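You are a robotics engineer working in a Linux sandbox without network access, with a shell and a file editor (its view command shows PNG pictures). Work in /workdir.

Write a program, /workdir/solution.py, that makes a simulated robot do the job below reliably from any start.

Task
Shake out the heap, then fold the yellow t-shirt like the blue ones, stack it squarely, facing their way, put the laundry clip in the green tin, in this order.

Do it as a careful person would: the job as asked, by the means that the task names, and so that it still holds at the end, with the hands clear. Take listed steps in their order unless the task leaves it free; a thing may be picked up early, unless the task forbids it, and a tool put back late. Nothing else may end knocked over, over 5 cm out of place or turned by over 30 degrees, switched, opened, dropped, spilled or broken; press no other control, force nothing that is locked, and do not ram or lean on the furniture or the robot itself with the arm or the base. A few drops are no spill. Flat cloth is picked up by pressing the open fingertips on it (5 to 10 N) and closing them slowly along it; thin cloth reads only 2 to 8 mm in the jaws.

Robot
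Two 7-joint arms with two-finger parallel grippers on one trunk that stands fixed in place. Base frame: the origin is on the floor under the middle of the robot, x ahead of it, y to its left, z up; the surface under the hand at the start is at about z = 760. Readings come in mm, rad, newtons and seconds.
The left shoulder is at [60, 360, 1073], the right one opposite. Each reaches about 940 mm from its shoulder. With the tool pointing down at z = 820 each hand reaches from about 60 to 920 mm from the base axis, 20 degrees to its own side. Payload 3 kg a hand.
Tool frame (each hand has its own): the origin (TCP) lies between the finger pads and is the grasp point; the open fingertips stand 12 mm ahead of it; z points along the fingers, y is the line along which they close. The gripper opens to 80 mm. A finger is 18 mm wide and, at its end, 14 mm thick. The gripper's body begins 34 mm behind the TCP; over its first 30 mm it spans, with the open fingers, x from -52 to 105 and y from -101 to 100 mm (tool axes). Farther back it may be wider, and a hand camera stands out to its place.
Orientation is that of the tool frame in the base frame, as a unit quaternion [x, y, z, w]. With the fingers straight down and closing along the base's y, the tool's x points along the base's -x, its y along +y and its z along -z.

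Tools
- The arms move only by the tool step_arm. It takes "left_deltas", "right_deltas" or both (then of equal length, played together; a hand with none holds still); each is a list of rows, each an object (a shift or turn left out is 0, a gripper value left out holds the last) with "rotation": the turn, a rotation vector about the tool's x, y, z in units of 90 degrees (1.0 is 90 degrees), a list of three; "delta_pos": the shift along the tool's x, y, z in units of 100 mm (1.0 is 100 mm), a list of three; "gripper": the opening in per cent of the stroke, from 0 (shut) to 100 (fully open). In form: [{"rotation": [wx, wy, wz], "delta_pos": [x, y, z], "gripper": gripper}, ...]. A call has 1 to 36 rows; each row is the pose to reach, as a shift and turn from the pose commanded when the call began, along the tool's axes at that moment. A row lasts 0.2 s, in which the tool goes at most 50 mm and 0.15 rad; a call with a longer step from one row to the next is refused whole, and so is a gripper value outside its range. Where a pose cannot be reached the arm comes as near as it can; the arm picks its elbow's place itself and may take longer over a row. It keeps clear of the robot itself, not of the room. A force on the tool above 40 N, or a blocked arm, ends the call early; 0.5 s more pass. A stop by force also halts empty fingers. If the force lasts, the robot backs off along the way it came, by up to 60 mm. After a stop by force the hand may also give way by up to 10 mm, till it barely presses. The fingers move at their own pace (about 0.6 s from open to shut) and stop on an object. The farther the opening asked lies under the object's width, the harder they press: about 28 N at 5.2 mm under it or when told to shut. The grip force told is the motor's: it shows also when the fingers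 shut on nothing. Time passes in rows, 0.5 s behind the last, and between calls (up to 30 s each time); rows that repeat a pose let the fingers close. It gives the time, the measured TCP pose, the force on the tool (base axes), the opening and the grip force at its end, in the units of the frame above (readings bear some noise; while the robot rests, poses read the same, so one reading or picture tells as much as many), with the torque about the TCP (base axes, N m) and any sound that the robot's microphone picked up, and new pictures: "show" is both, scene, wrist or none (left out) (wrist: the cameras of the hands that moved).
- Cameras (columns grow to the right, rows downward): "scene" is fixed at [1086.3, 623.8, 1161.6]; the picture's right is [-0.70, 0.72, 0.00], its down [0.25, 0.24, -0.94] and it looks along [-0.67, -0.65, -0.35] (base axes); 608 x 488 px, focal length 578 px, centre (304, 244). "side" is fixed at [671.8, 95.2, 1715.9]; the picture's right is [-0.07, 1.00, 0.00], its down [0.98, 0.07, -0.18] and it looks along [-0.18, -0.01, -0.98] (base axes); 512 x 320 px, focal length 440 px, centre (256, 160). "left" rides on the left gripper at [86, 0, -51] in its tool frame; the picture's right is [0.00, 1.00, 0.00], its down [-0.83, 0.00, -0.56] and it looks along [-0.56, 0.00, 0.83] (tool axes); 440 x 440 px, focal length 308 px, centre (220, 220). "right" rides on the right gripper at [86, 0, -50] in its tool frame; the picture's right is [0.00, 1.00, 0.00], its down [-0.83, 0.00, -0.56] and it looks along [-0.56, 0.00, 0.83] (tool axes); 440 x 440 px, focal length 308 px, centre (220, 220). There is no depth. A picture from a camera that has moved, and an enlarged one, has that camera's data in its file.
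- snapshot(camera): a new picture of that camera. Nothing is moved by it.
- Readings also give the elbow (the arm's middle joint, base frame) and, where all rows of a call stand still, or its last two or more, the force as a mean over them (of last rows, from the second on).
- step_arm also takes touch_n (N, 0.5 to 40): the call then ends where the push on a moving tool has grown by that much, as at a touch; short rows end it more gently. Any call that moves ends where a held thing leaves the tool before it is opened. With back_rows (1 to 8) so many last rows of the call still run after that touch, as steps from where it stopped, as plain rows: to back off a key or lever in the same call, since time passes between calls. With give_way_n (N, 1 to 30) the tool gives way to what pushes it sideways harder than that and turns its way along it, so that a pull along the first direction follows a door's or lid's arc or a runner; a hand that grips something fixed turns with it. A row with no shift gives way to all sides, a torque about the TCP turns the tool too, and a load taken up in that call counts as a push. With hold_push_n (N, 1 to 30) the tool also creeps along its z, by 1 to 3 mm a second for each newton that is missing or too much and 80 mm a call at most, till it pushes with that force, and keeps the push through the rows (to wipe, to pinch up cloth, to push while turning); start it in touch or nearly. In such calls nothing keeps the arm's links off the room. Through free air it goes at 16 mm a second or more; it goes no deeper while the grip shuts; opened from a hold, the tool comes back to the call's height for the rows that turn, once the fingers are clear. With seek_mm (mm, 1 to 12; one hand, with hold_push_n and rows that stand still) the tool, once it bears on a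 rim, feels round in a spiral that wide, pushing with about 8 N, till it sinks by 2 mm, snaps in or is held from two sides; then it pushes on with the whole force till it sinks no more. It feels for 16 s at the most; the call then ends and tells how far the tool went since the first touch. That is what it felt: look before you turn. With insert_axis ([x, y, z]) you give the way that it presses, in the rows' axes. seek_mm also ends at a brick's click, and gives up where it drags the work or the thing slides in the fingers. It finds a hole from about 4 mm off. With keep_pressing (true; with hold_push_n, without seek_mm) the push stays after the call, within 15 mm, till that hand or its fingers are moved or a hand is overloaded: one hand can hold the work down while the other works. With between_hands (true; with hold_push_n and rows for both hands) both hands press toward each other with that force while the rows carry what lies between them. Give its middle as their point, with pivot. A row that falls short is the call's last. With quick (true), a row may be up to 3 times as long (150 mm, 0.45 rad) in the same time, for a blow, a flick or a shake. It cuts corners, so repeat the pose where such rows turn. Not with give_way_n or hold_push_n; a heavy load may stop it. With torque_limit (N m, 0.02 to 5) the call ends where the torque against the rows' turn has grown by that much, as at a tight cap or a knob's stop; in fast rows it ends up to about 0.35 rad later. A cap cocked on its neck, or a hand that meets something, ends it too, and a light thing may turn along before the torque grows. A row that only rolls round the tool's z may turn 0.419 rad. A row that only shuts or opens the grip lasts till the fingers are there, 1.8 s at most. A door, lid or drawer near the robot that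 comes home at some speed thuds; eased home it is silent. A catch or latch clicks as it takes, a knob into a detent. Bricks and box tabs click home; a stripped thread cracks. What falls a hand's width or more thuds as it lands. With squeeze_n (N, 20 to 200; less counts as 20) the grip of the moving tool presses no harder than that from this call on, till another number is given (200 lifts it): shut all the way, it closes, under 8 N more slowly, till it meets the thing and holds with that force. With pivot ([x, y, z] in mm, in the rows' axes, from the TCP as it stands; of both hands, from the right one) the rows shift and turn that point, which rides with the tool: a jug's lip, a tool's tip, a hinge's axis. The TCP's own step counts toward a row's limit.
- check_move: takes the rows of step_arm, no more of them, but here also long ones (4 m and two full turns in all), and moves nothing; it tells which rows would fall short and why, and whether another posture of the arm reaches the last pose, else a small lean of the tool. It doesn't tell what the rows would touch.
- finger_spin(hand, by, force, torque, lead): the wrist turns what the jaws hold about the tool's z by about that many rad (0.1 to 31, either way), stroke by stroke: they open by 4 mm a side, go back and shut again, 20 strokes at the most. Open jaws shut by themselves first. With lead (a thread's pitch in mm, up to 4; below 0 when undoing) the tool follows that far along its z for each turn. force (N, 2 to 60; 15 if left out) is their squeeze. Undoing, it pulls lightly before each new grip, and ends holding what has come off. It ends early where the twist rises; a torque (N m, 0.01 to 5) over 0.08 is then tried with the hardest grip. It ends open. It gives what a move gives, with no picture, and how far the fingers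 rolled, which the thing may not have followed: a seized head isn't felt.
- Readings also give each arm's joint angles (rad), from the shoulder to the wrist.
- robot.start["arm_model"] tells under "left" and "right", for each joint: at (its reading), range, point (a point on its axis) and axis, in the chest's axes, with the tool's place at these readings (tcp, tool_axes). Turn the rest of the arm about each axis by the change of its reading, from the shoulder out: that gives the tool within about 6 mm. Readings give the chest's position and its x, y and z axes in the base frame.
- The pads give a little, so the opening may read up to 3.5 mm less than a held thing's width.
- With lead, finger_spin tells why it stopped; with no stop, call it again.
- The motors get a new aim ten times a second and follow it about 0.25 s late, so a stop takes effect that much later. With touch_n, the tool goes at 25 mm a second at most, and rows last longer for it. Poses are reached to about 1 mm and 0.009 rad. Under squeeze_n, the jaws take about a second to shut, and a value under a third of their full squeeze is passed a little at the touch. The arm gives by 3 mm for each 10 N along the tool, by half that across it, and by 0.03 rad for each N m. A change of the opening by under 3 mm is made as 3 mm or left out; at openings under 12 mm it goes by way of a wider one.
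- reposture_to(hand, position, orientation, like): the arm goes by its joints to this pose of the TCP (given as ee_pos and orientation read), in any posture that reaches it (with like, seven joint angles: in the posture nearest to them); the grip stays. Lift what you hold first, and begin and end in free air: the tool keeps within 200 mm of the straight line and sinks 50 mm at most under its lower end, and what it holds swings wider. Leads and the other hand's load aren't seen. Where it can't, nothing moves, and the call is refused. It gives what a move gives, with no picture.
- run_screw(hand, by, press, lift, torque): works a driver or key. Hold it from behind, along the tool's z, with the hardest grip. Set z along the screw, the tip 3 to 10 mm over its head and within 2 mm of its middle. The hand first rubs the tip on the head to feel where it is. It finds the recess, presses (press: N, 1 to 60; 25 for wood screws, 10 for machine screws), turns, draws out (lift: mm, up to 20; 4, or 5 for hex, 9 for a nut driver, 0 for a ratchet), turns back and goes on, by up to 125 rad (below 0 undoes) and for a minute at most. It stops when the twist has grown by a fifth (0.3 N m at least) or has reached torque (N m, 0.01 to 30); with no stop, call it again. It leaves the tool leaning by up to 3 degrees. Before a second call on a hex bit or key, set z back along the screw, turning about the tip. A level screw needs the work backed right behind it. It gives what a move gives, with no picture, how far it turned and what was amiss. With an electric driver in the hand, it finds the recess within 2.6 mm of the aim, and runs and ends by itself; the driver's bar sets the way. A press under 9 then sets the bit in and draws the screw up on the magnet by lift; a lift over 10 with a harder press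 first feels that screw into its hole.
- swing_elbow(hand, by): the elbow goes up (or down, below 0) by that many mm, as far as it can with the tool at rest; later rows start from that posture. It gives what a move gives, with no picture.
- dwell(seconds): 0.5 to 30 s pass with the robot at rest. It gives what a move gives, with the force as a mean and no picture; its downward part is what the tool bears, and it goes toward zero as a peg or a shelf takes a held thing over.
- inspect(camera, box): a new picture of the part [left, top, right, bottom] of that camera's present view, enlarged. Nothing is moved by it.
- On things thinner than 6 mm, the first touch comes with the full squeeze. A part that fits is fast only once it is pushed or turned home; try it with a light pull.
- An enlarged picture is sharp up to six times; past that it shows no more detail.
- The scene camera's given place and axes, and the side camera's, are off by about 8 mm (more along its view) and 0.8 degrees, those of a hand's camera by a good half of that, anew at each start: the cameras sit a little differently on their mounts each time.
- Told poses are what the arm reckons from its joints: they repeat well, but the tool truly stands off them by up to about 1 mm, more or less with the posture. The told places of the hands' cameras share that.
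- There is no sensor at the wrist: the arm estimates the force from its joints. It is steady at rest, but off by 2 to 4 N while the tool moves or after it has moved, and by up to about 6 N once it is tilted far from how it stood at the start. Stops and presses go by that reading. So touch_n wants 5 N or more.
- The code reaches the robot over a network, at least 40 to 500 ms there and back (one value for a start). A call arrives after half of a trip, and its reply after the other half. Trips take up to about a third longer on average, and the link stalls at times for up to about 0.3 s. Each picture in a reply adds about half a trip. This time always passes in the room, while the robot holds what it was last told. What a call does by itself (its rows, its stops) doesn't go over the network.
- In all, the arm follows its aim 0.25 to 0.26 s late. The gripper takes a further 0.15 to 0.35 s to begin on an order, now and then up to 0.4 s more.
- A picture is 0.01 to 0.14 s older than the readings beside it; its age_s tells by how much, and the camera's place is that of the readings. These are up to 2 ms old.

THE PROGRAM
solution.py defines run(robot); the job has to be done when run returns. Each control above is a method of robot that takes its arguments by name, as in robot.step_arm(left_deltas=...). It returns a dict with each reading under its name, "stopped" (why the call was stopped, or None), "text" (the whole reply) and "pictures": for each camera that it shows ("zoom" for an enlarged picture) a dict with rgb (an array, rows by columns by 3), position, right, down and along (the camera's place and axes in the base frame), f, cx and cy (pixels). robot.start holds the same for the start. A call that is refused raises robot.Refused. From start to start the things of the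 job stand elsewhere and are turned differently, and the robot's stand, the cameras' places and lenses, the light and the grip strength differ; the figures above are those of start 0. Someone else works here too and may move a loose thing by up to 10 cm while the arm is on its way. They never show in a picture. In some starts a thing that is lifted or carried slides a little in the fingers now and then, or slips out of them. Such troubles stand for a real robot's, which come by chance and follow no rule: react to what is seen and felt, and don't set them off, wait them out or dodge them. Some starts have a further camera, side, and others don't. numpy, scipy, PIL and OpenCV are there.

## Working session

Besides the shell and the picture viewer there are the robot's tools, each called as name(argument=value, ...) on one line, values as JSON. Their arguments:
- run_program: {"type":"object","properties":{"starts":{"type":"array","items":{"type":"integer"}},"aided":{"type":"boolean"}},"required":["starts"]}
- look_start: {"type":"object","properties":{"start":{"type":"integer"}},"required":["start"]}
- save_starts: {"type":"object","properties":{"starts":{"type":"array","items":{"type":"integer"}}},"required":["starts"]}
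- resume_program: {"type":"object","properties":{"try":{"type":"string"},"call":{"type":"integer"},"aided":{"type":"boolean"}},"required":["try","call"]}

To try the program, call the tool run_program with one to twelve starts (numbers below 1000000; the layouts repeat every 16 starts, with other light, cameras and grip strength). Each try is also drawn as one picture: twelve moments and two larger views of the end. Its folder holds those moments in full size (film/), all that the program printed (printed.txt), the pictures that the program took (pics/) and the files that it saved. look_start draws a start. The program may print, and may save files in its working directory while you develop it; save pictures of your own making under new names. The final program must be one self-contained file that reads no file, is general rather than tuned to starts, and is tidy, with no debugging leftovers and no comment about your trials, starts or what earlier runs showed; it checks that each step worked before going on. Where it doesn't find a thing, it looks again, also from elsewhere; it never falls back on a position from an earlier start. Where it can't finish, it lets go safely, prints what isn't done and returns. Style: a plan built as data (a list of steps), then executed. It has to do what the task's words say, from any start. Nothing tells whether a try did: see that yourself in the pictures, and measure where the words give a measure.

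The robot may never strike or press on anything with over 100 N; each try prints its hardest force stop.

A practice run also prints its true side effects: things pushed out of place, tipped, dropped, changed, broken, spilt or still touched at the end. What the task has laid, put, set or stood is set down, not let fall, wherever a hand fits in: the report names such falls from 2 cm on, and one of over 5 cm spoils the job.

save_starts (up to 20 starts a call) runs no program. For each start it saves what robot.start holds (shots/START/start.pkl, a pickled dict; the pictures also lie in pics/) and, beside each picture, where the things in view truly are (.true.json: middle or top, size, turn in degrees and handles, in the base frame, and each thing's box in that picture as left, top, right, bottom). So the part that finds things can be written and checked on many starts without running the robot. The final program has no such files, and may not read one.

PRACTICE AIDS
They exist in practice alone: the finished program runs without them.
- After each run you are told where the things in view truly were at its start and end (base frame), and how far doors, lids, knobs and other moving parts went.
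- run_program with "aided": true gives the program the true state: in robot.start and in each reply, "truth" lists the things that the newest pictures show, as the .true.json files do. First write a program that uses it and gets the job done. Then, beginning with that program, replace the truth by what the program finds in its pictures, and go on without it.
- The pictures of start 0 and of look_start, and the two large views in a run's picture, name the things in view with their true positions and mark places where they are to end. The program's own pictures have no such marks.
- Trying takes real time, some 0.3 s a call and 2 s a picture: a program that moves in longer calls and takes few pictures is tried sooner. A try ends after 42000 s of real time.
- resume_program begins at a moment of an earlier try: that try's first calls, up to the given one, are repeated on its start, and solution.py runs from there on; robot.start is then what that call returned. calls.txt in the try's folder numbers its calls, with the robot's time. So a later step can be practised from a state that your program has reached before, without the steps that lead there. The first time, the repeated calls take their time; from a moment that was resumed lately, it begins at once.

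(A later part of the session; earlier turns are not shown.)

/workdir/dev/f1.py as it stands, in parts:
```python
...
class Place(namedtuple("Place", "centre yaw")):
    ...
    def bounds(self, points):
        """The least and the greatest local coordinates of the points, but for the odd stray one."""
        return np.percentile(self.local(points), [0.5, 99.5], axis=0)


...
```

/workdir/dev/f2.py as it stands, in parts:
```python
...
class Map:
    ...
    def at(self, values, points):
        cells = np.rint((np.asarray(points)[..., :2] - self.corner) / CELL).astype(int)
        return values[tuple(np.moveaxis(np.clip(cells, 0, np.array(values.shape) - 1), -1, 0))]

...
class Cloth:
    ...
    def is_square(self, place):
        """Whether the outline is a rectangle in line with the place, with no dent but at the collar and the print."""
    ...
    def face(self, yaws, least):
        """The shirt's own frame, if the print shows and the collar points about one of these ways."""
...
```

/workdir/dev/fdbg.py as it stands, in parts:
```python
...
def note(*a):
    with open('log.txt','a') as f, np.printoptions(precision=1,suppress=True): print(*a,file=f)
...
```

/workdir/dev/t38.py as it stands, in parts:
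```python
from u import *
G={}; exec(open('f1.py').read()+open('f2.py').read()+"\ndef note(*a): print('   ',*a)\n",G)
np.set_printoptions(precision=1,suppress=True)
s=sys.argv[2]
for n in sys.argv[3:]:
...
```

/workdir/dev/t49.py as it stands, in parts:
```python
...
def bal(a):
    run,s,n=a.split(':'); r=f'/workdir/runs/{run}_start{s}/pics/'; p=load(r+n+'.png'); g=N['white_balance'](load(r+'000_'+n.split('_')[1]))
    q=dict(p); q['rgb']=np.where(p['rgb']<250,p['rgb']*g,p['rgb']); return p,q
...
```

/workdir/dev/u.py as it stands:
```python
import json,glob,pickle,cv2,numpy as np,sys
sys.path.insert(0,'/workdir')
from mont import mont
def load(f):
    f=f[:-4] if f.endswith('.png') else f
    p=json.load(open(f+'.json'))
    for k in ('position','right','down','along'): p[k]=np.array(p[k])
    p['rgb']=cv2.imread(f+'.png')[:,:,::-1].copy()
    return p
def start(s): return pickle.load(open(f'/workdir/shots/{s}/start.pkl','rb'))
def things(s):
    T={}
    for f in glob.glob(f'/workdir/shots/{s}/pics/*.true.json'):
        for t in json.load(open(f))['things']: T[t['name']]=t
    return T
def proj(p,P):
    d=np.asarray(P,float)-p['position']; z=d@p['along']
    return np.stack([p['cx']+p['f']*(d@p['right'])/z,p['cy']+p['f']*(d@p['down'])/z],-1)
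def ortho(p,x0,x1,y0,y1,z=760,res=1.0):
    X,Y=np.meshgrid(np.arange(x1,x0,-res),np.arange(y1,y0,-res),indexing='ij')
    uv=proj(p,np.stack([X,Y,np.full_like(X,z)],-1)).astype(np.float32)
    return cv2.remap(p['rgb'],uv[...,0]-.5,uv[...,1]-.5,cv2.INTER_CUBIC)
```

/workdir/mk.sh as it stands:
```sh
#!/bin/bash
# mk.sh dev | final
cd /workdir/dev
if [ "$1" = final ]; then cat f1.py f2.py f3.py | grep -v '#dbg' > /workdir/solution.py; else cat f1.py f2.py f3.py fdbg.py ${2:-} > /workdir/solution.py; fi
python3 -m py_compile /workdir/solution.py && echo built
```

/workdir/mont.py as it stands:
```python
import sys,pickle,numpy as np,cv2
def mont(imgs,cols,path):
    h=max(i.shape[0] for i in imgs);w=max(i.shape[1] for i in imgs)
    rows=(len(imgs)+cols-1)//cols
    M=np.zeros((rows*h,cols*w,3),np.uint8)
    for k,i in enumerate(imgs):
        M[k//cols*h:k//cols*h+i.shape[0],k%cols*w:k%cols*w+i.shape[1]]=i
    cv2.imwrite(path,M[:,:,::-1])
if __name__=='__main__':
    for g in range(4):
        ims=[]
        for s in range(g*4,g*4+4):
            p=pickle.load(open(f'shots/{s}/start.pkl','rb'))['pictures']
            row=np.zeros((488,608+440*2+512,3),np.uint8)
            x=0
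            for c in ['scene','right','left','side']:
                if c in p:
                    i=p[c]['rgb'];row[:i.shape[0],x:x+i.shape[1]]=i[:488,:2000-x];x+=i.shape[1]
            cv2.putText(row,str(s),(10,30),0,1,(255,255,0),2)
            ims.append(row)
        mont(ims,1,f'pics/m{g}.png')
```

View /workdir/pics/a.png

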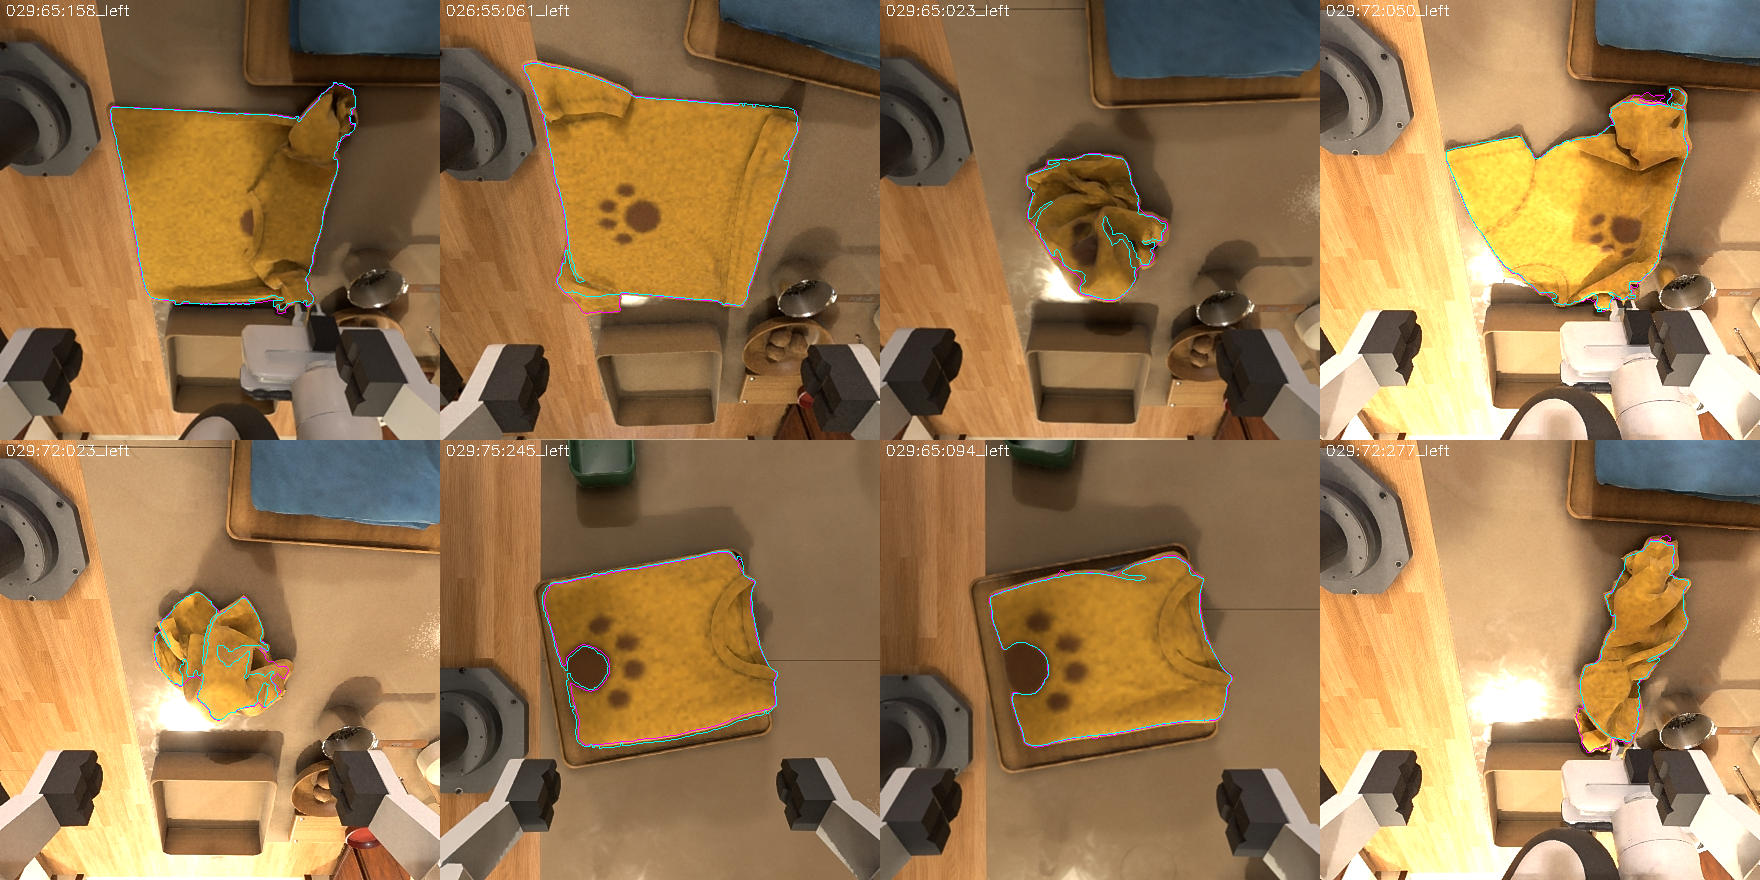

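```bash
cd /workdir/dev && cat > t50.py <<'E'
from u import *
from multiprocessing import Pool
O={}; exec(open('final_029.py').read(),O)
N={}; exec(open('f1.py').read()+''.join(l for l in open('f2.py') if '#dbg' not in l),N)
np.set_printoptions(precision=0,suppress=True)
def one(r):
    g=N['white_balance'](load(r+'/pics/000_left.png')); o=r[-11:]; pile=None; tr=[]
    for f in sorted(glob.glob(r+'/pics/*_left.png'))[1:]:
        p=load(f); q=dict(p); q['rgb']=np.where(p['rgb']<250,p['rgb']*g,p['rgb']); n=f.split('/')[-1][:3]
        if p['along'][2]<-.995:
            pl=O['find_pile'](p,p['position'])
            if pl: pile=pl; continue
            v=[]
            for G,x in((O,p),(N,q)):
                c=G['Cloth']([x],pile.centre,822,553,0)
                if len(c.points)>2000:
                    sh=c.face([pile.yaw],.4); v.append('%s %s %s'%('sq' if c.is_square(pile) else 'NO',np.ptp(pile.bounds(c.points),axis=0),sh and round(sh.yaw-pile.yaw)))
            o+='\n   '+n+' '+' | '.join(v)
        elif abs(p['position'][2]-1020)<4 and abs(p['right'][1])>.99:
            near=p['position']+[86+90+100,0,0]
            a,b=[G['find_tray'](x,near,553) for G,x in((O,p),(N,q))]
            tr.append(n+':'+('%.0f/%.1f'%(O['apart'](a.centre,b.centre),a.yaw-b.yaw) if a and b else '%s%s'%('Y' if a else 'n','Y' if b else 'n')))
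    return o+'\n   tray '+' '.join(tr)
cv2.setNumThreads(1)
for o in Pool(2).map(one,sorted(glob.glob('/workdir/runs/029_start*')),1): print(o)
E
python3 t50.py; python3 - <<'E'
import pickle
for r,g,out in pickle.load(open('/workdir/dev/reg.pkl','rb')):
    seen={}
    for k,n,a,b in out:
        if k=='over': seen.setdefault(n[:3],[]).append(b)
    print(r[-11:],*['%d%s'%(v[0][0],'H' if v[0][1] else '') if len(v)==1 else '.' for v in seen.values()])
E
```

```text
029_start65
   094 NO [220. 170.] 1 | sq [221. 172.] 1
   097 NO [221. 170.] 1 | sq [223. 172.] 1
   207 sq [217. 175.] -1 | sq [219. 176.] -1
   221 sq [219. 179.] -2 | sq [220. 181.] -2
   tray 007:0/0.0 070:0/0.0 078:0/0.0 104:0/0.0 109:0/0.0 117:0/0.0 122:0/0.0 185:0/0.0 192:0/0.0 222:11/6.2 226:0/0.0 234:0/0.0 238:0/0.8 244:0/0.0
029_start66
   096 sq [227. 171.] -2 | sq [227. 173.] -2
   112 sq [226. 173.] -1 | sq [226. 175.] -1
   tray 008:0/0.0 072:0/0.0 079:0/0.0 113:8/5.8 118:0/0.0 126:0/0.0 131:0/0.0
029_start67
   095 sq [215. 177.] 1 | sq [216. 177.] 1
   110 sq [214. 181.] 1 | sq [214. 182.] 1
   tray 007:0/0.0 070:0/0.0 077:0/0.0 111:0/0.8 116:0/-0.8 124:0/0.0 129:2/0.8 135:2/0.0 142:0/0.0 148:0/-0.8
029_start68
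   095 sq [233. 173.] 1 | sq [234. 174.] 1
   111 sq [230. 177.] 1 | sq [231. 179.] 1
   tray 007:0/0.0 070:0/0.0 077:31/0.2 112:0/0.0 117:0/0.0 125:0/0.0 129:0/0.0 136:0/0.0
029_start69
   100 sq [223. 180.] 3 | sq [223. 180.] 3
   115 sq [221. 180.] 3 | sq [221. 180.] 3
   tray 010:0/0.0 074:0/0.0 083:0/0.0 116:0/0.0 121:0/0.0 129:0/0.0 134:0/0.0 141:0/0.0 147:0/0.0 153:0/0.0
029_start70
   103 sq [229. 183.] 5 | sq [229. 183.] 5
   118 sq [229. 186.] 6 | sq [229. 186.] 6
   tray 007:0/0.0 023:0/-0.8 031:0/0.0 080:0/0.0 087:0/0.0 119:0/0.0 124:10/0.0 132:0/0.0 136:0/0.0
029_start71
   094 sq [220. 180.] 1 | sq [220. 180.] 1
   109 sq [217. 181.] 0 | sq [217. 182.] 0
   tray 007:0/0.0 070:0/0.0 077:0/0.0 111:0/0.0 116:0/0.0 124:0/0.0 128:0/0.0 135:0/0.0
029_start72
   395 sq [219. 174.] 1 | sq [220. 176.] 1
   409 sq [216. 178.] 1 | sq [216. 180.] 0
   tray 007:0/0.0 374:0/0.0 382:0/0.0 410:2/0.0 414:0/0.0
029_start74
   095 sq [214. 189.] -2 | sq [214. 190.] -2
   110 sq [214. 191.] -1 | sq [214. 193.] -1
   tray 007:0/0.0 071:0/0.0 079:0/0.0 111:0/0.0 116:0/0.0 124:0/0.0 129:0/0.0
029_start75
   231 sq [212. 177.] 1 | sq [209. 171.] 1
   245 sq [210. 180.] 0 | sq [208. 175.] 0
   tray 013:0/0.0 262:2/0.0 272:nn
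029_start78
   094 sq [215. 180.] 1 | sq [216. 181.] 1
   109 sq [215. 187.] 1 | sq [215. 189.] 1
   tray 007:0/0.0 070:0/0.0 077:0/0.0 110:0/0.0 115:0/0.0 123:2/0.0 128:0/0.0
029_start79
   138 sq [221. 185.] -3 | sq [221. 185.] -4
   152 sq [223. 187.] -4 | sq [222. 189.] -4
   tray 007:0/0.0 023:0/0.0 031:0/0.0 114:0/0.0 122:0/0.0 153:0/0.0 158:0/0.0 166:0/0.0 170:0/0.0 177:0/0.0
026_start50 . 77H . 104 . . .
026_start52 . 61H . 101 . . .
026_start53 . 77H . 125H . . .
026_start54 . 80H . 109H . . .
026_start55 . 60H . 108 . . .
026_start56 . 59H . 105 . . .
026_start57 . 57H . 104 . . .
026_start58 . 73H . 118 . . .
026_start60 . 81H . 114 . . .
026_start61 . 62H . 105 . . .
026_start63 . 79H . 117 . . .
026_start64 . 77H . 112H . . .
029_start65 . 73H . 113H . . . . 62 68 93H . 100H . . .
029_start66 . 63H . 102 . . .
029_start67 . 58H . 98 . . .
029_start68 . 58H . 109 . . .
029_start69 . 82H . 114H . . .
029_start70 . 79H . 124 . . .
029_start71 . 72H . 100 . . .
029_start72 . . 78 . . 53 39 99 . 92H . . 72 64 28 43 35 58 . 63H 52 49 34 32 . . 31 27 32H . . 37 . . 33 54 79H . 112H . . .
029_start74 . 80H . 115H . . .
029_start75 . 63H . 99 . . 66 95H . 103 . 76 92 78 90H . 95 . . 64 95H . 103 . . .
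029_start78 . 63H . 105 . . .
029_start79 . 87H . 103H . . 91H . 105H . . .
```

```bash
cd /workdir/dev && cat > t51.py <<'E'
from u import *
O={}; exec(open('final_029.py').read(),O)
N={}; exec(open('f1.py').read()+open('f2.py').read()+"\ndef note(*a): print('   ',*a)\n",N)
ims=[]
for a in sys.argv[1:]:
    run,s,n=a.split(':'); r=f'/workdir/runs/{run}_start{s}/pics/'; p=load(r+n+'_left.png'); g=N['white_balance'](load(r+'000_left'))
    q=dict(p); q['rgb']=np.where(p['rgb']<250,p['rgb']*g,p['rgb']); im=np.clip(q['rgb']*1.2,0,255).astype(np.uint8)
    near=p['position']+[276,0,0]; print(a,p['position'].round())
    for G,x,col in((N,q,(255,0,255)),(O,p,(0,255,255))):
        t=G['find_tray'](x,near,553)
        if t: cv2.polylines(im,[np.rint(proj(p,[t.at(i*135,j*120,769) for i,j in((1,1),(1,-1),(-1,-1),(-1,1))])).astype(np.int32)],True,col,1)
    cv2.putText(im,a,(5,15),0,.5,(255,255,255),1); ims.append(im)
mont(ims,4,'/workdir/pics/a.png')
E
python3 t51.py 029:68:077 029:65:222 029:66:113 029:70:124 029:75:272 029:75:262 029:75:007 029:75:246
```

```text
029:68:077 [ 408.  285. 1020.]
    tray score 0.37
029:65:222 [ 416.  274. 1020.]
    tray score 0.32
029:66:113 [ 411.  301. 1021.]
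    tray score 0.33
029:70:124 [ 569.  244. 1020.]
    tray score 0.45
029:75:272 [ 475.  662. 1022.]
    tray score 0.14
029:75:262 [ 540.  305. 1016.]
    tray score 0.43
029:75:007 [ 547.  312. 1016.]
    tray score 0.52
029:75:246 [ 434.  233. 1015.]
    tray score 0.34
```

View /workdir/pics/a.png

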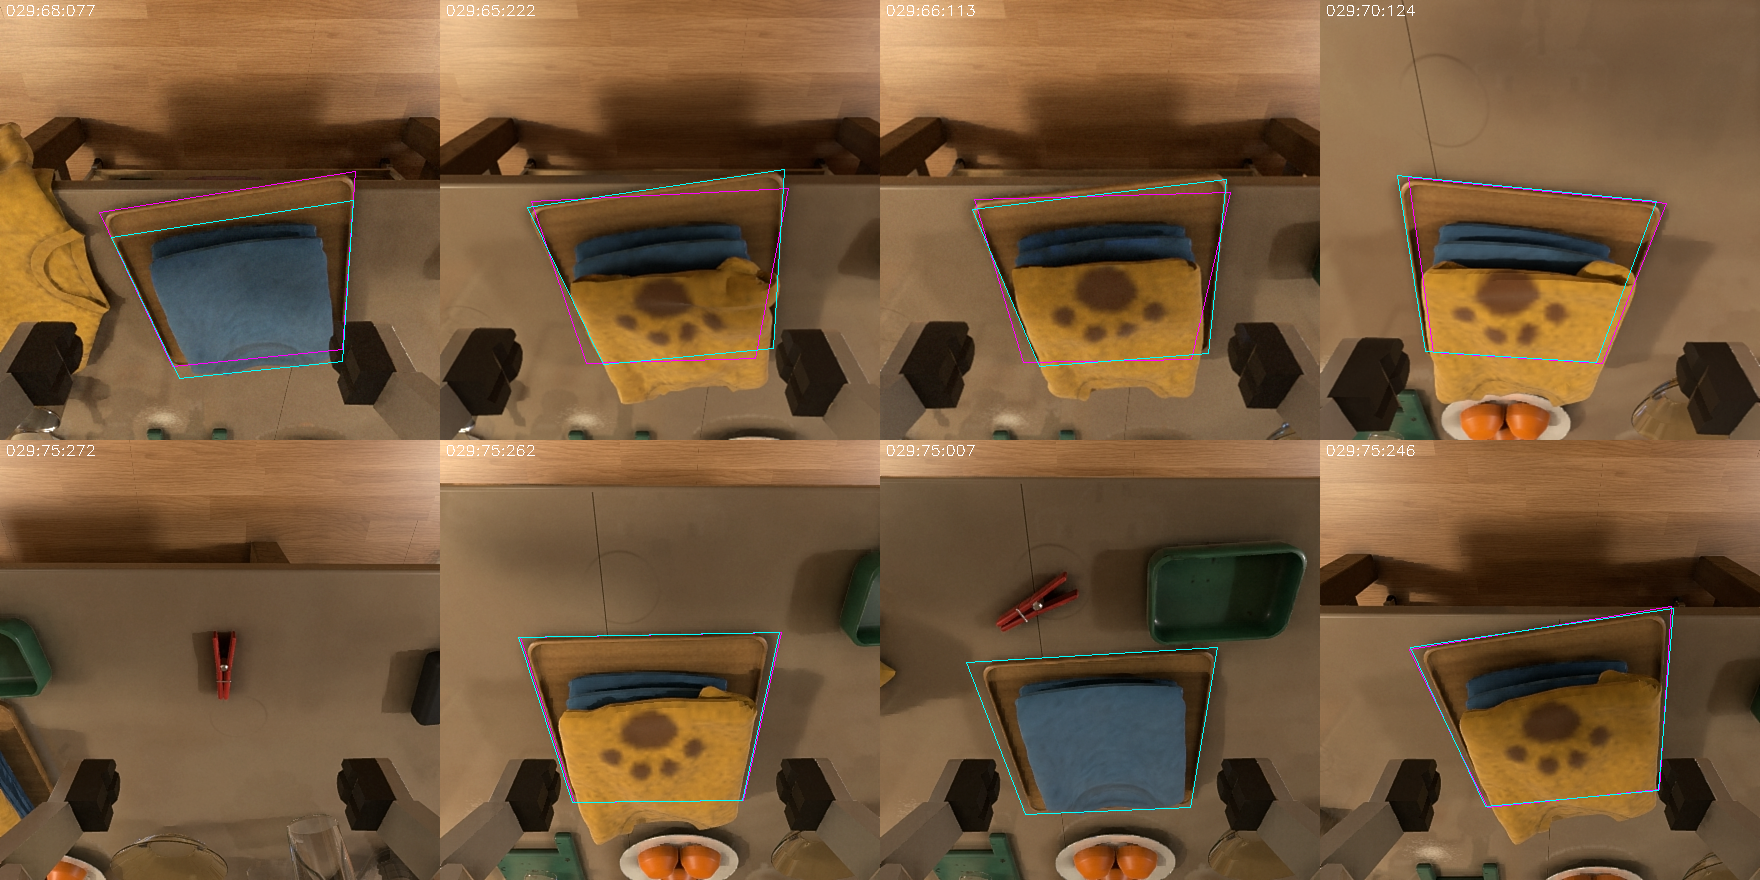

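```bash
cd /workdir/dev && cat > t50.py <<'E'
from u import *
from multiprocessing import Pool
O={}; exec(open('final_029.py').read(),O)
N={}; exec(open('f1.py').read()+''.join(l for l in open('f2.py') if '#dbg' not in l),N)
np.set_printoptions(precision=0,suppress=True)
def one(r):
    g=N['white_balance'](load(r+'/pics/000_left.png')); o=r[-11:]; pile=None; tr=[]; E=None
    for f in sorted(glob.glob(r+'/pics/*_left.png'))[1:]:
        p=load(f); q=dict(p); q['rgb']=np.where(p['rgb']<250,p['rgb']*g,p['rgb']); n=f.split('/')[-1][:3]
        if E is None and abs(p['position'][1]-330)<12 and p['position'][2]>1150: E=[G['find_table_edge'](x) for G,x in((O,p),(N,q))]; o+=' edge %s'%E
        if p['along'][2]<-.995:
            pl=O['find_pile'](p,p['position'])
            if pl: pile=pl; continue
            v=[]
            for G,x in((O,p),(N,q)):
                c=G['Cloth']([x],pile.centre,822,553,0)
                if len(c.points)>2000: v.append('s' if c.is_square(pile) else 'N')
            o+=' '+n+''.join(v)
        elif E and abs(p['position'][2]-1020)<8 and abs(p['right'][1])>.99 and p['position'][1]<450 and '029' in r:
            near=p['position']+[86+90+100,0,0]
            a,b=[G['find_tray'](x,near,e) for G,x,e in((O,p,E[0]),(N,q,E[1]))]
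            if not(a and b and O['apart'](a.centre,b.centre)<3): tr.append(n+':'+('%.0f/%.1f'%(O['apart'](a.centre,b.centre),a.yaw-b.yaw) if a and b else '%s%s'%('Y' if a else 'n','Y' if b else 'n')))
    return o+'   tray '+' '.join(tr)
cv2.setNumThreads(1)
for o in Pool(2).map(one,sorted(glob.glob('/workdir/runs/02[6-9]_start*')),1): print(o)
E
python3 t50.py
```

```text
026_start50 edge [554.4, 554.4] 095ss 110ss   tray 
026_start52 edge [537.0, 537.0] 110ss 125ss   tray 
026_start53 edge [545.3, 545.3] 098ss 113ss   tray 
026_start54 edge [561.0, 561.0] 112ss 127ss   tray 
026_start55 edge [555.9, 555.9] 100NN 115NN   tray 
026_start56 edge [553.6, 553.6] 093NN 108NN   tray 
026_start57 edge [544.3, 544.3] 103ss 118ss   tray 
026_start58 edge [545.9, 545.9] 095NN 110NN   tray 
026_start60 edge [559.1, 559.1] 102ss 117ss   tray 
026_start61 edge [547.7, 547.7] 098ss 113ss   tray 
026_start63 edge [550.2, 550.2] 102ss 117ss   tray 
026_start64 edge [547.3, 547.3] 104ss 119ss   tray 
027_start17 edge [544.3, 544.3] 091ss 106ss   tray 
027_start19 edge [552.3, 552.3] 084NN 099NN   tray 
027_start27 edge [554.1, 554.1] 084ss 099ss   tray 
027_start30 edge [544.1, 544.1] 082ss 097ss   tray 
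027_start50 edge [554.3, 554.3] 084ss 099ss   tray 
027_start52 edge [537.3, 537.3] 086ss 101ss   tray 
027_start54 edge [559.4, 559.4] 114ss 129ss   tray 
027_start55 edge [556.1, 556.1] 090ss 105ss   tray 
027_start56 edge [553.1, 553.1] 082ss 097NN   tray 
027_start57 edge [544.4, 544.4] 090ss 105ss   tray 
027_start58 edge [546.0, 546.0] 085ss 100ss   tray 
027_start61 edge [548.5, 548.5] 087ss 102ss   tray 
028_start17 edge [543.7, 543.7] 097ss 112ss   tray 
028_start19 edge [552.1, 552.1] 085ss 100ss   tray 
028_start27 edge [555.7, 555.7] 084ss 099ss   tray 
028_start30 edge [543.6, 543.6] 084ss 099ss   tray 
028_start50 edge [554.0, 554.0]   tray 
028_start52 edge [536.8, 536.8] 093ss 108ss   tray 
028_start55 edge [555.6, 555.6] 086ss 101ss   tray 
028_start56 edge [554.8, 554.8] 083ss 099ss   tray 
028_start57 edge [544.1, 544.1] 092ss 107ss   tray 
028_start58 edge [545.8, 545.8] 084NN 099Ns   tray 
028_start60 edge [559.6, 559.6] 082ss 097ss   tray 
028_start63 edge [551.2, 551.2] 091ss 106ss   tray 
029_start65 edge [551.2, 551.2] 094Ns 097Ns 207ss 221ss   tray 
029_start66 edge [547.8, 547.8] 096ss 112ss   tray 014:nn
029_start67 edge [555.6, 555.6] 095ss 110ss   tray 013:nn
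029_start68 edge [550.1, 550.1] 095ss 111ss   tray 
029_start69 edge [554.0, 554.0] 100ss 115ss   tray 
029_start70 edge [549.2, 549.2] 103ss 118ss   tray 124:10/0.0
029_start71 edge [544.2, 544.2] 094ss 109ss   tray 
029_start72 edge [551.8, 551.8] 395ss 409ss   tray 
029_start74 edge [549.6, 549.6] 095ss 110ss   tray 
029_start75 edge [563.2, 563.2] 231ss 245ss   tray 246:nY 248:nY 266:4/0.0
029_start78 edge [551.4, 551.4] 094ss 109ss   tray 
029_start79 edge [548.8, 548.8] 138ss 152ss   tray 013:nn
```

```bash
cd /workdir && cat > dev/x7.py <<'E'
def forced(job,shake):
    first=not hasattr(job,'was'); job.was=True
    return first
E
./mk.sh final && cd dev && timeout 500 python3 fake2.py 1 2 2>&1 | tail -15; cd .. && awk 'length>120' solution.py; ./mk.sh dev x7.py; cat dev/sm.sh
```

```text
built
Not done: shake out the heap, spread the shirt face up, fold the shirt across, bring the pile near, fold the shirt onto the pile, pat the shirt flat (the hem does not come to lie flat)
1 calls 235 time 483
Not done: shake out the heap, spread the shirt face up, fold the shirt across, bring the pile near, fold the shirt onto the pile, pat the shirt flat (the hem does not come to lie flat)
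2 calls 235 time 482
built
#!/bin/bash
for d in $(ls -d ../runs/$1_start* | sort -t t -k3 -n); do echo "== ${d##*start}: $(grep -E "^(STEP (shake|spread|fold)|TROUBLE|stack)|FAIL" $d/log.txt | grep -v '^widened' | sed -E 's/real=[0-9]+ //; s/STEP (shake|spread).*/#\1/; s/STEP fold the shirt/#/; s/TROUBLE/!/; s/, /,/g; s/the hem does not lie flat/hem/; s/the clip is not in the fingers/clip/; s/array//; s/ \(the readings.*//' | cut -c1-110 | tr '\n' '|')"; done
```

```bash
cd /workdir/dev && grep -n -i -E "cloth|points" fake2.py | head -20
```

```text
(no output)
```

```bash
cd /workdir/dev && cat fake2.py | cut -c1-220; grep -n -i -E "cloth|points" fake.py | cut -c1-220
```

```text
# kinematic dry run with drawn pictures and a collision check
import sys,os,numpy as np
from scipy.spatial.transform import Rotation as Rot
from u import *
TR={0:(876,180,14),1:(830,381,2),2:(876,380,-6),3:(886,386,-5),4:(829,436,0),5:(848,374,-2),6:(846,164,-9),8:(843,275,-3),9:(835,218,-3),10:(885,376,0),11:(842,315,5),15:(887,168,8)}
BK={0:-467,1:-263,2:-286,3:-270,4:-227,5:-293,6:-488,8:-345,9:-465,10:-242,11:-382,15:-474}
PTS={'finger':np.array([[x,y,12.] for x in(-9,9) for y in(-1,1)]),'body':np.array([[x,y,-34.] for x in(-25,0,25) for y in np.linspace(-101,101,15)]),'cam':np.array([[x,y,z] for x,z in((69,-62),(86,-50),(104,-38.)) for y 
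class Fake:
    class Refused(Exception): pass
    def __init__(s,n):
        s.start=start(n); s.st=dict(s.start); s.calls=0; s.n=n; T=things(n); P=G['Place']; s.y0=y0=round(T['yellow t-shirt']['centre'][1]/50)*50
        s.o={'tin':P(np.array(T['green tin']['centre'][:2]+[0.]),T['green tin']['yaw']),'clip':P(np.array(T['laundry clip']['centre'][:2]+[0.]),T['laundry clip']['yaw']),'tray':P(np.array(TR[n][:2]+(0.,)),TR[n][2]),'bask
        s.held=None; s.said=set()
    def hit(s,h,p,R,op):
        for part,Q in PTS.items():
            Q=Q.copy()
            if part=='finger': Q[:,1]*=op/2+14
            Q=p+Q@R.T; o=s.o
            for name,m,top in (('table',Q[:,0]>553,756),('basket',o['basket'].covers(Q,(220,270))&~o['basket'].covers(Q,(196,246)),820),('pile',o['tray'].covers(Q+[5,0,0],(229,189)),806),('tray',o['tray'].covers(Q,(250,2
                if (m&(Q[:,2]<top+2)).any() and (STEP[0],h,part,name) not in s.said: s.said.add((STEP[0],h,part,name)); print('  HIT',STEP[0],h,part,name,p.round(),'by %.0f'%(top-Q[m,2].min()))
    def step_arm(s,left_deltas=None,right_deltas=None,quick=False,show='none',hold_push_n=0,**k):
        s.calls+=1; st=dict(s.st); n=0; P=G['Place']
        s.pin=getattr(s,'pin',0)*(getattr(s,'stp',0)==STEP[1])+(hold_push_n>0); s.stp=STEP[1]
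        if left_deltas and right_deltas: assert len(left_deltas)==len(right_deltas)
        for h,D in (('left',left_deltas),('right',right_deltas)):
            if not D: continue
            assert 1<=len(D)<=36; n=len(D)
            p0=np.array(st[h+'_ee_pos']);R0=Rot.from_quat(st[h+'_orientation']); lp,lr=np.zeros(3),Rot.identity()
            for r in D:
                p=np.array(r['delta_pos'])*100;R=Rot.from_rotvec(np.array(r['rotation'])*np.pi/2)
                assert np.linalg.norm(p-lp)<=(150 if quick else 50),(p,lp); assert (lr.inv()*R).magnitude()<=(.45 if quick else .15)
                lp,lr=p,R; q=p0+R0.apply(p); M=(R0*R).as_matrix()
                if G['stretch'](h,q,M)>716: print('far',s.calls,h,q.round())
                if 'gripper' in r: st[h+'_opening']=max(17 if 'clip' in STEP[0] else 5,r['gripper']*.8)
                yaw=G['bearing'](M[:,1])-90
                if h=='left':
                    on='clip' if 'clip' in STEP[0] and st['left_opening']<20 else 'tray' if STEP[0] in('make room for the shirt','bring the pile near','slide the pile back') and q[2]<785 else None
                    if on and not s.held: s.held=(P(q*[1,1,0],yaw).local(s.o[on].centre),s.o[on].yaw-yaw)
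                    if on: s.o[on]=P(P(q*[1,1,0],yaw).at(*s.held[0]),yaw+s.held[1])
                    else: s.held=None
                    t=s.o['tin']
                    if ('tin back' in STEP[0] or 'for the tray' in STEP[0]) and q[2]<790:
                        l=t.local(q); s.o['tin']=P(t.at(*(l-np.clip(l,[-47,-8],[47,8]))),t.yaw)
                if not s.held: s.hit(h,q-M[:,2]*(-9 if 0 else 0)+(M[:,2]*(q[2]-775) if 0<hold_push_n<11 else 0),M,st[h+'_opening'])
            st[h+'_ee_pos']=list(p0+R0.apply(lp)); st[h+'_orientation']=list((R0*lr).as_quat())
        st['time']+=n*.2+.7; st['pictures']={}; s.st=st
        if show!='none':
            s.render()
            if 'onto' in STEP[0]: cv2.imwrite(f'p{s.calls}.png',st['pictures']['left']['rgb'][...,::-1]); G.get('note',lambda *a:0)('   fake tray',s.calls,s.o['tray'])
        return st
    def render(s):
        st=s.st; P=G['Place']; y0=s.y0; J=JOB[0]
        half=[(191,0),(203,50),(160,145),(100,200),(20,160),(-209,158)]; face=True
        if 'spread' in STEP[0] and s.pin: pl=P(np.array([690 if s.n%2 else 640,y0-30,0.]),180*(s.n%2)+2)
        elif 'spread' in STEP[0] or 'shake' in STEP[0] and s.pin>2: pl=P(np.array([830,y0-30,0.]),3); half[:3]=[(30,0)]; half[1]=(30,190); face=False
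        elif 'across' in STEP[0] and st['time']-STEP[1]<6: pl=P(np.array([690 if s.n%2 else 640,y0-30,0.]),180*(s.n%2)+2)
        elif 'across' in STEP[0] or 'pile' in STEP[0]: pl=P(np.array([655,J.fold_line+21,0.]),91); half[-1]=(-21,158)
        else: pl=P(np.array([705,y0,0.]),20); half=[(80,0),(60,70),(0,105),(-70,50)]; face=False
        rect=lambda o,a,b,z:[o.at(x*a/2,y*b/2,z) for x,y in((1,1),(1,-1),(-1,-1),(-1,1))]
        polys=[(rect(P(np.array([y,0,0.]),0),60,3000,760),(170,110,62)) for y in(523,463,403)]
        polys+=[(rect(s.o['basket'],220,270,820),(150,112,66)),(rect(s.o['tray'],270,240,767),(110,72,38)),(rect(s.o['tray'],220,180,806),(70,95,112)),(rect(s.o['tin'],120,80,790),(45,62,45)),(rect(s.o['clip'],80,22,776)
        polys+=[([pl.at(a,v,763) for a,v in half+[(a,-v) for a,v in half[::-1]]],(150,105,33))]
        if face: polys+=[([pl.at(a+r*np.cos(t),v+r*np.sin(t),763) for t in np.arange(0,6.28,.4)],(80,50,30)) for a,v,r in G['PAW']]
        for h in ('left','right'):
            R=Rot.from_quat(st[h+'_orientation']).as_matrix(); p=np.array(st[h+'_ee_pos'])
            pic={'position':p+R@[90,-6,-49],'right':R[:,1],'down':R@[-.826,0,-.564],'along':R@[-.564,0,.826],'f':308.5,'cx':220.,'cy':220.}
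            im=np.full((440,440,3),(110,88,63),np.uint8)
            for Q,c in polys:
                if ((np.array(Q)-pic['position'])@pic['along']>1).all(): cv2.fillPoly(im,[((proj(pic,Q)-.5)*8).clip(-90000,90000).astype(np.int32)],c,shift=3)
            pic['rgb']=im; pic['position']=p+R@[86,0,-51]; st['pictures'][h]=pic
    def snapshot(s,camera): return s.st
if __name__=='__main__':
    os.makedirs('/tmp/fk',exist_ok=True); os.chdir('/tmp/fk')
    if os.path.exists('log.txt'): os.remove('log.txt')
    G={}; exec(open('/workdir/solution.py').read(),G); STEP=['',0]; JOB=[None]; G['hangs_across']=lambda *a: True; C=[0]
    def cs(self):
        self.view_pile(); C[0]+=1
        if C[0]==1: raise G['Trouble']('fake')
    G['Job'].check_stack=cs
    def wrap(step):
        def act(job): STEP[:]=step.name,f.st['time']; JOB[0]=job; step.action(job)
        return step._replace(action=act)
    G['PLAN'][:]=[wrap(x) for x in G['PLAN']]
    for n in map(int,sys.argv[1:]):
        f=Fake(n); G['run'](f); print(n,'calls',f.calls,'time %.0f'%f.st['time'])
```

```bash
cd /workdir && sed -i "s/half=\[(80,0),(60,70),(0,105),(-70,50)\]; face=False/half=[(80,0),(60,70),(0,105),(-70,50)] if not s.pin or st['time']<110 else [(100,0),(100,170),(0,150),(-130,10)]; face=False/" dev/fake2.py && ./mk.sh final && cd dev && timeout 560 python3 fake2.py 1 2 2>&1 | tail -25; cd .. && ./mk.sh dev x7.py
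```

```text
built
  HIT bring the pile near left finger pile [707. 329. 789.] by 25
  HIT fold the shirt onto the pile right finger pile [605. 218. 834.] by -1
  HIT make room for the shirt left finger pile [568. 286. 788.] by 25
  HIT slide the pile back left finger pile [593. 297. 815.] by 6
  HIT slide the pile back left body pile [623. 303. 788.] by -2
1 calls 258 time 512
  HIT bring the pile near left finger pile [746. 346. 789.] by 25
  HIT fold the shirt onto the pile right finger pile [607. 196. 834.] by -1
  HIT slide the pile back left finger pile [567. 269. 788.] by 25
2 calls 163 time 318
built
```

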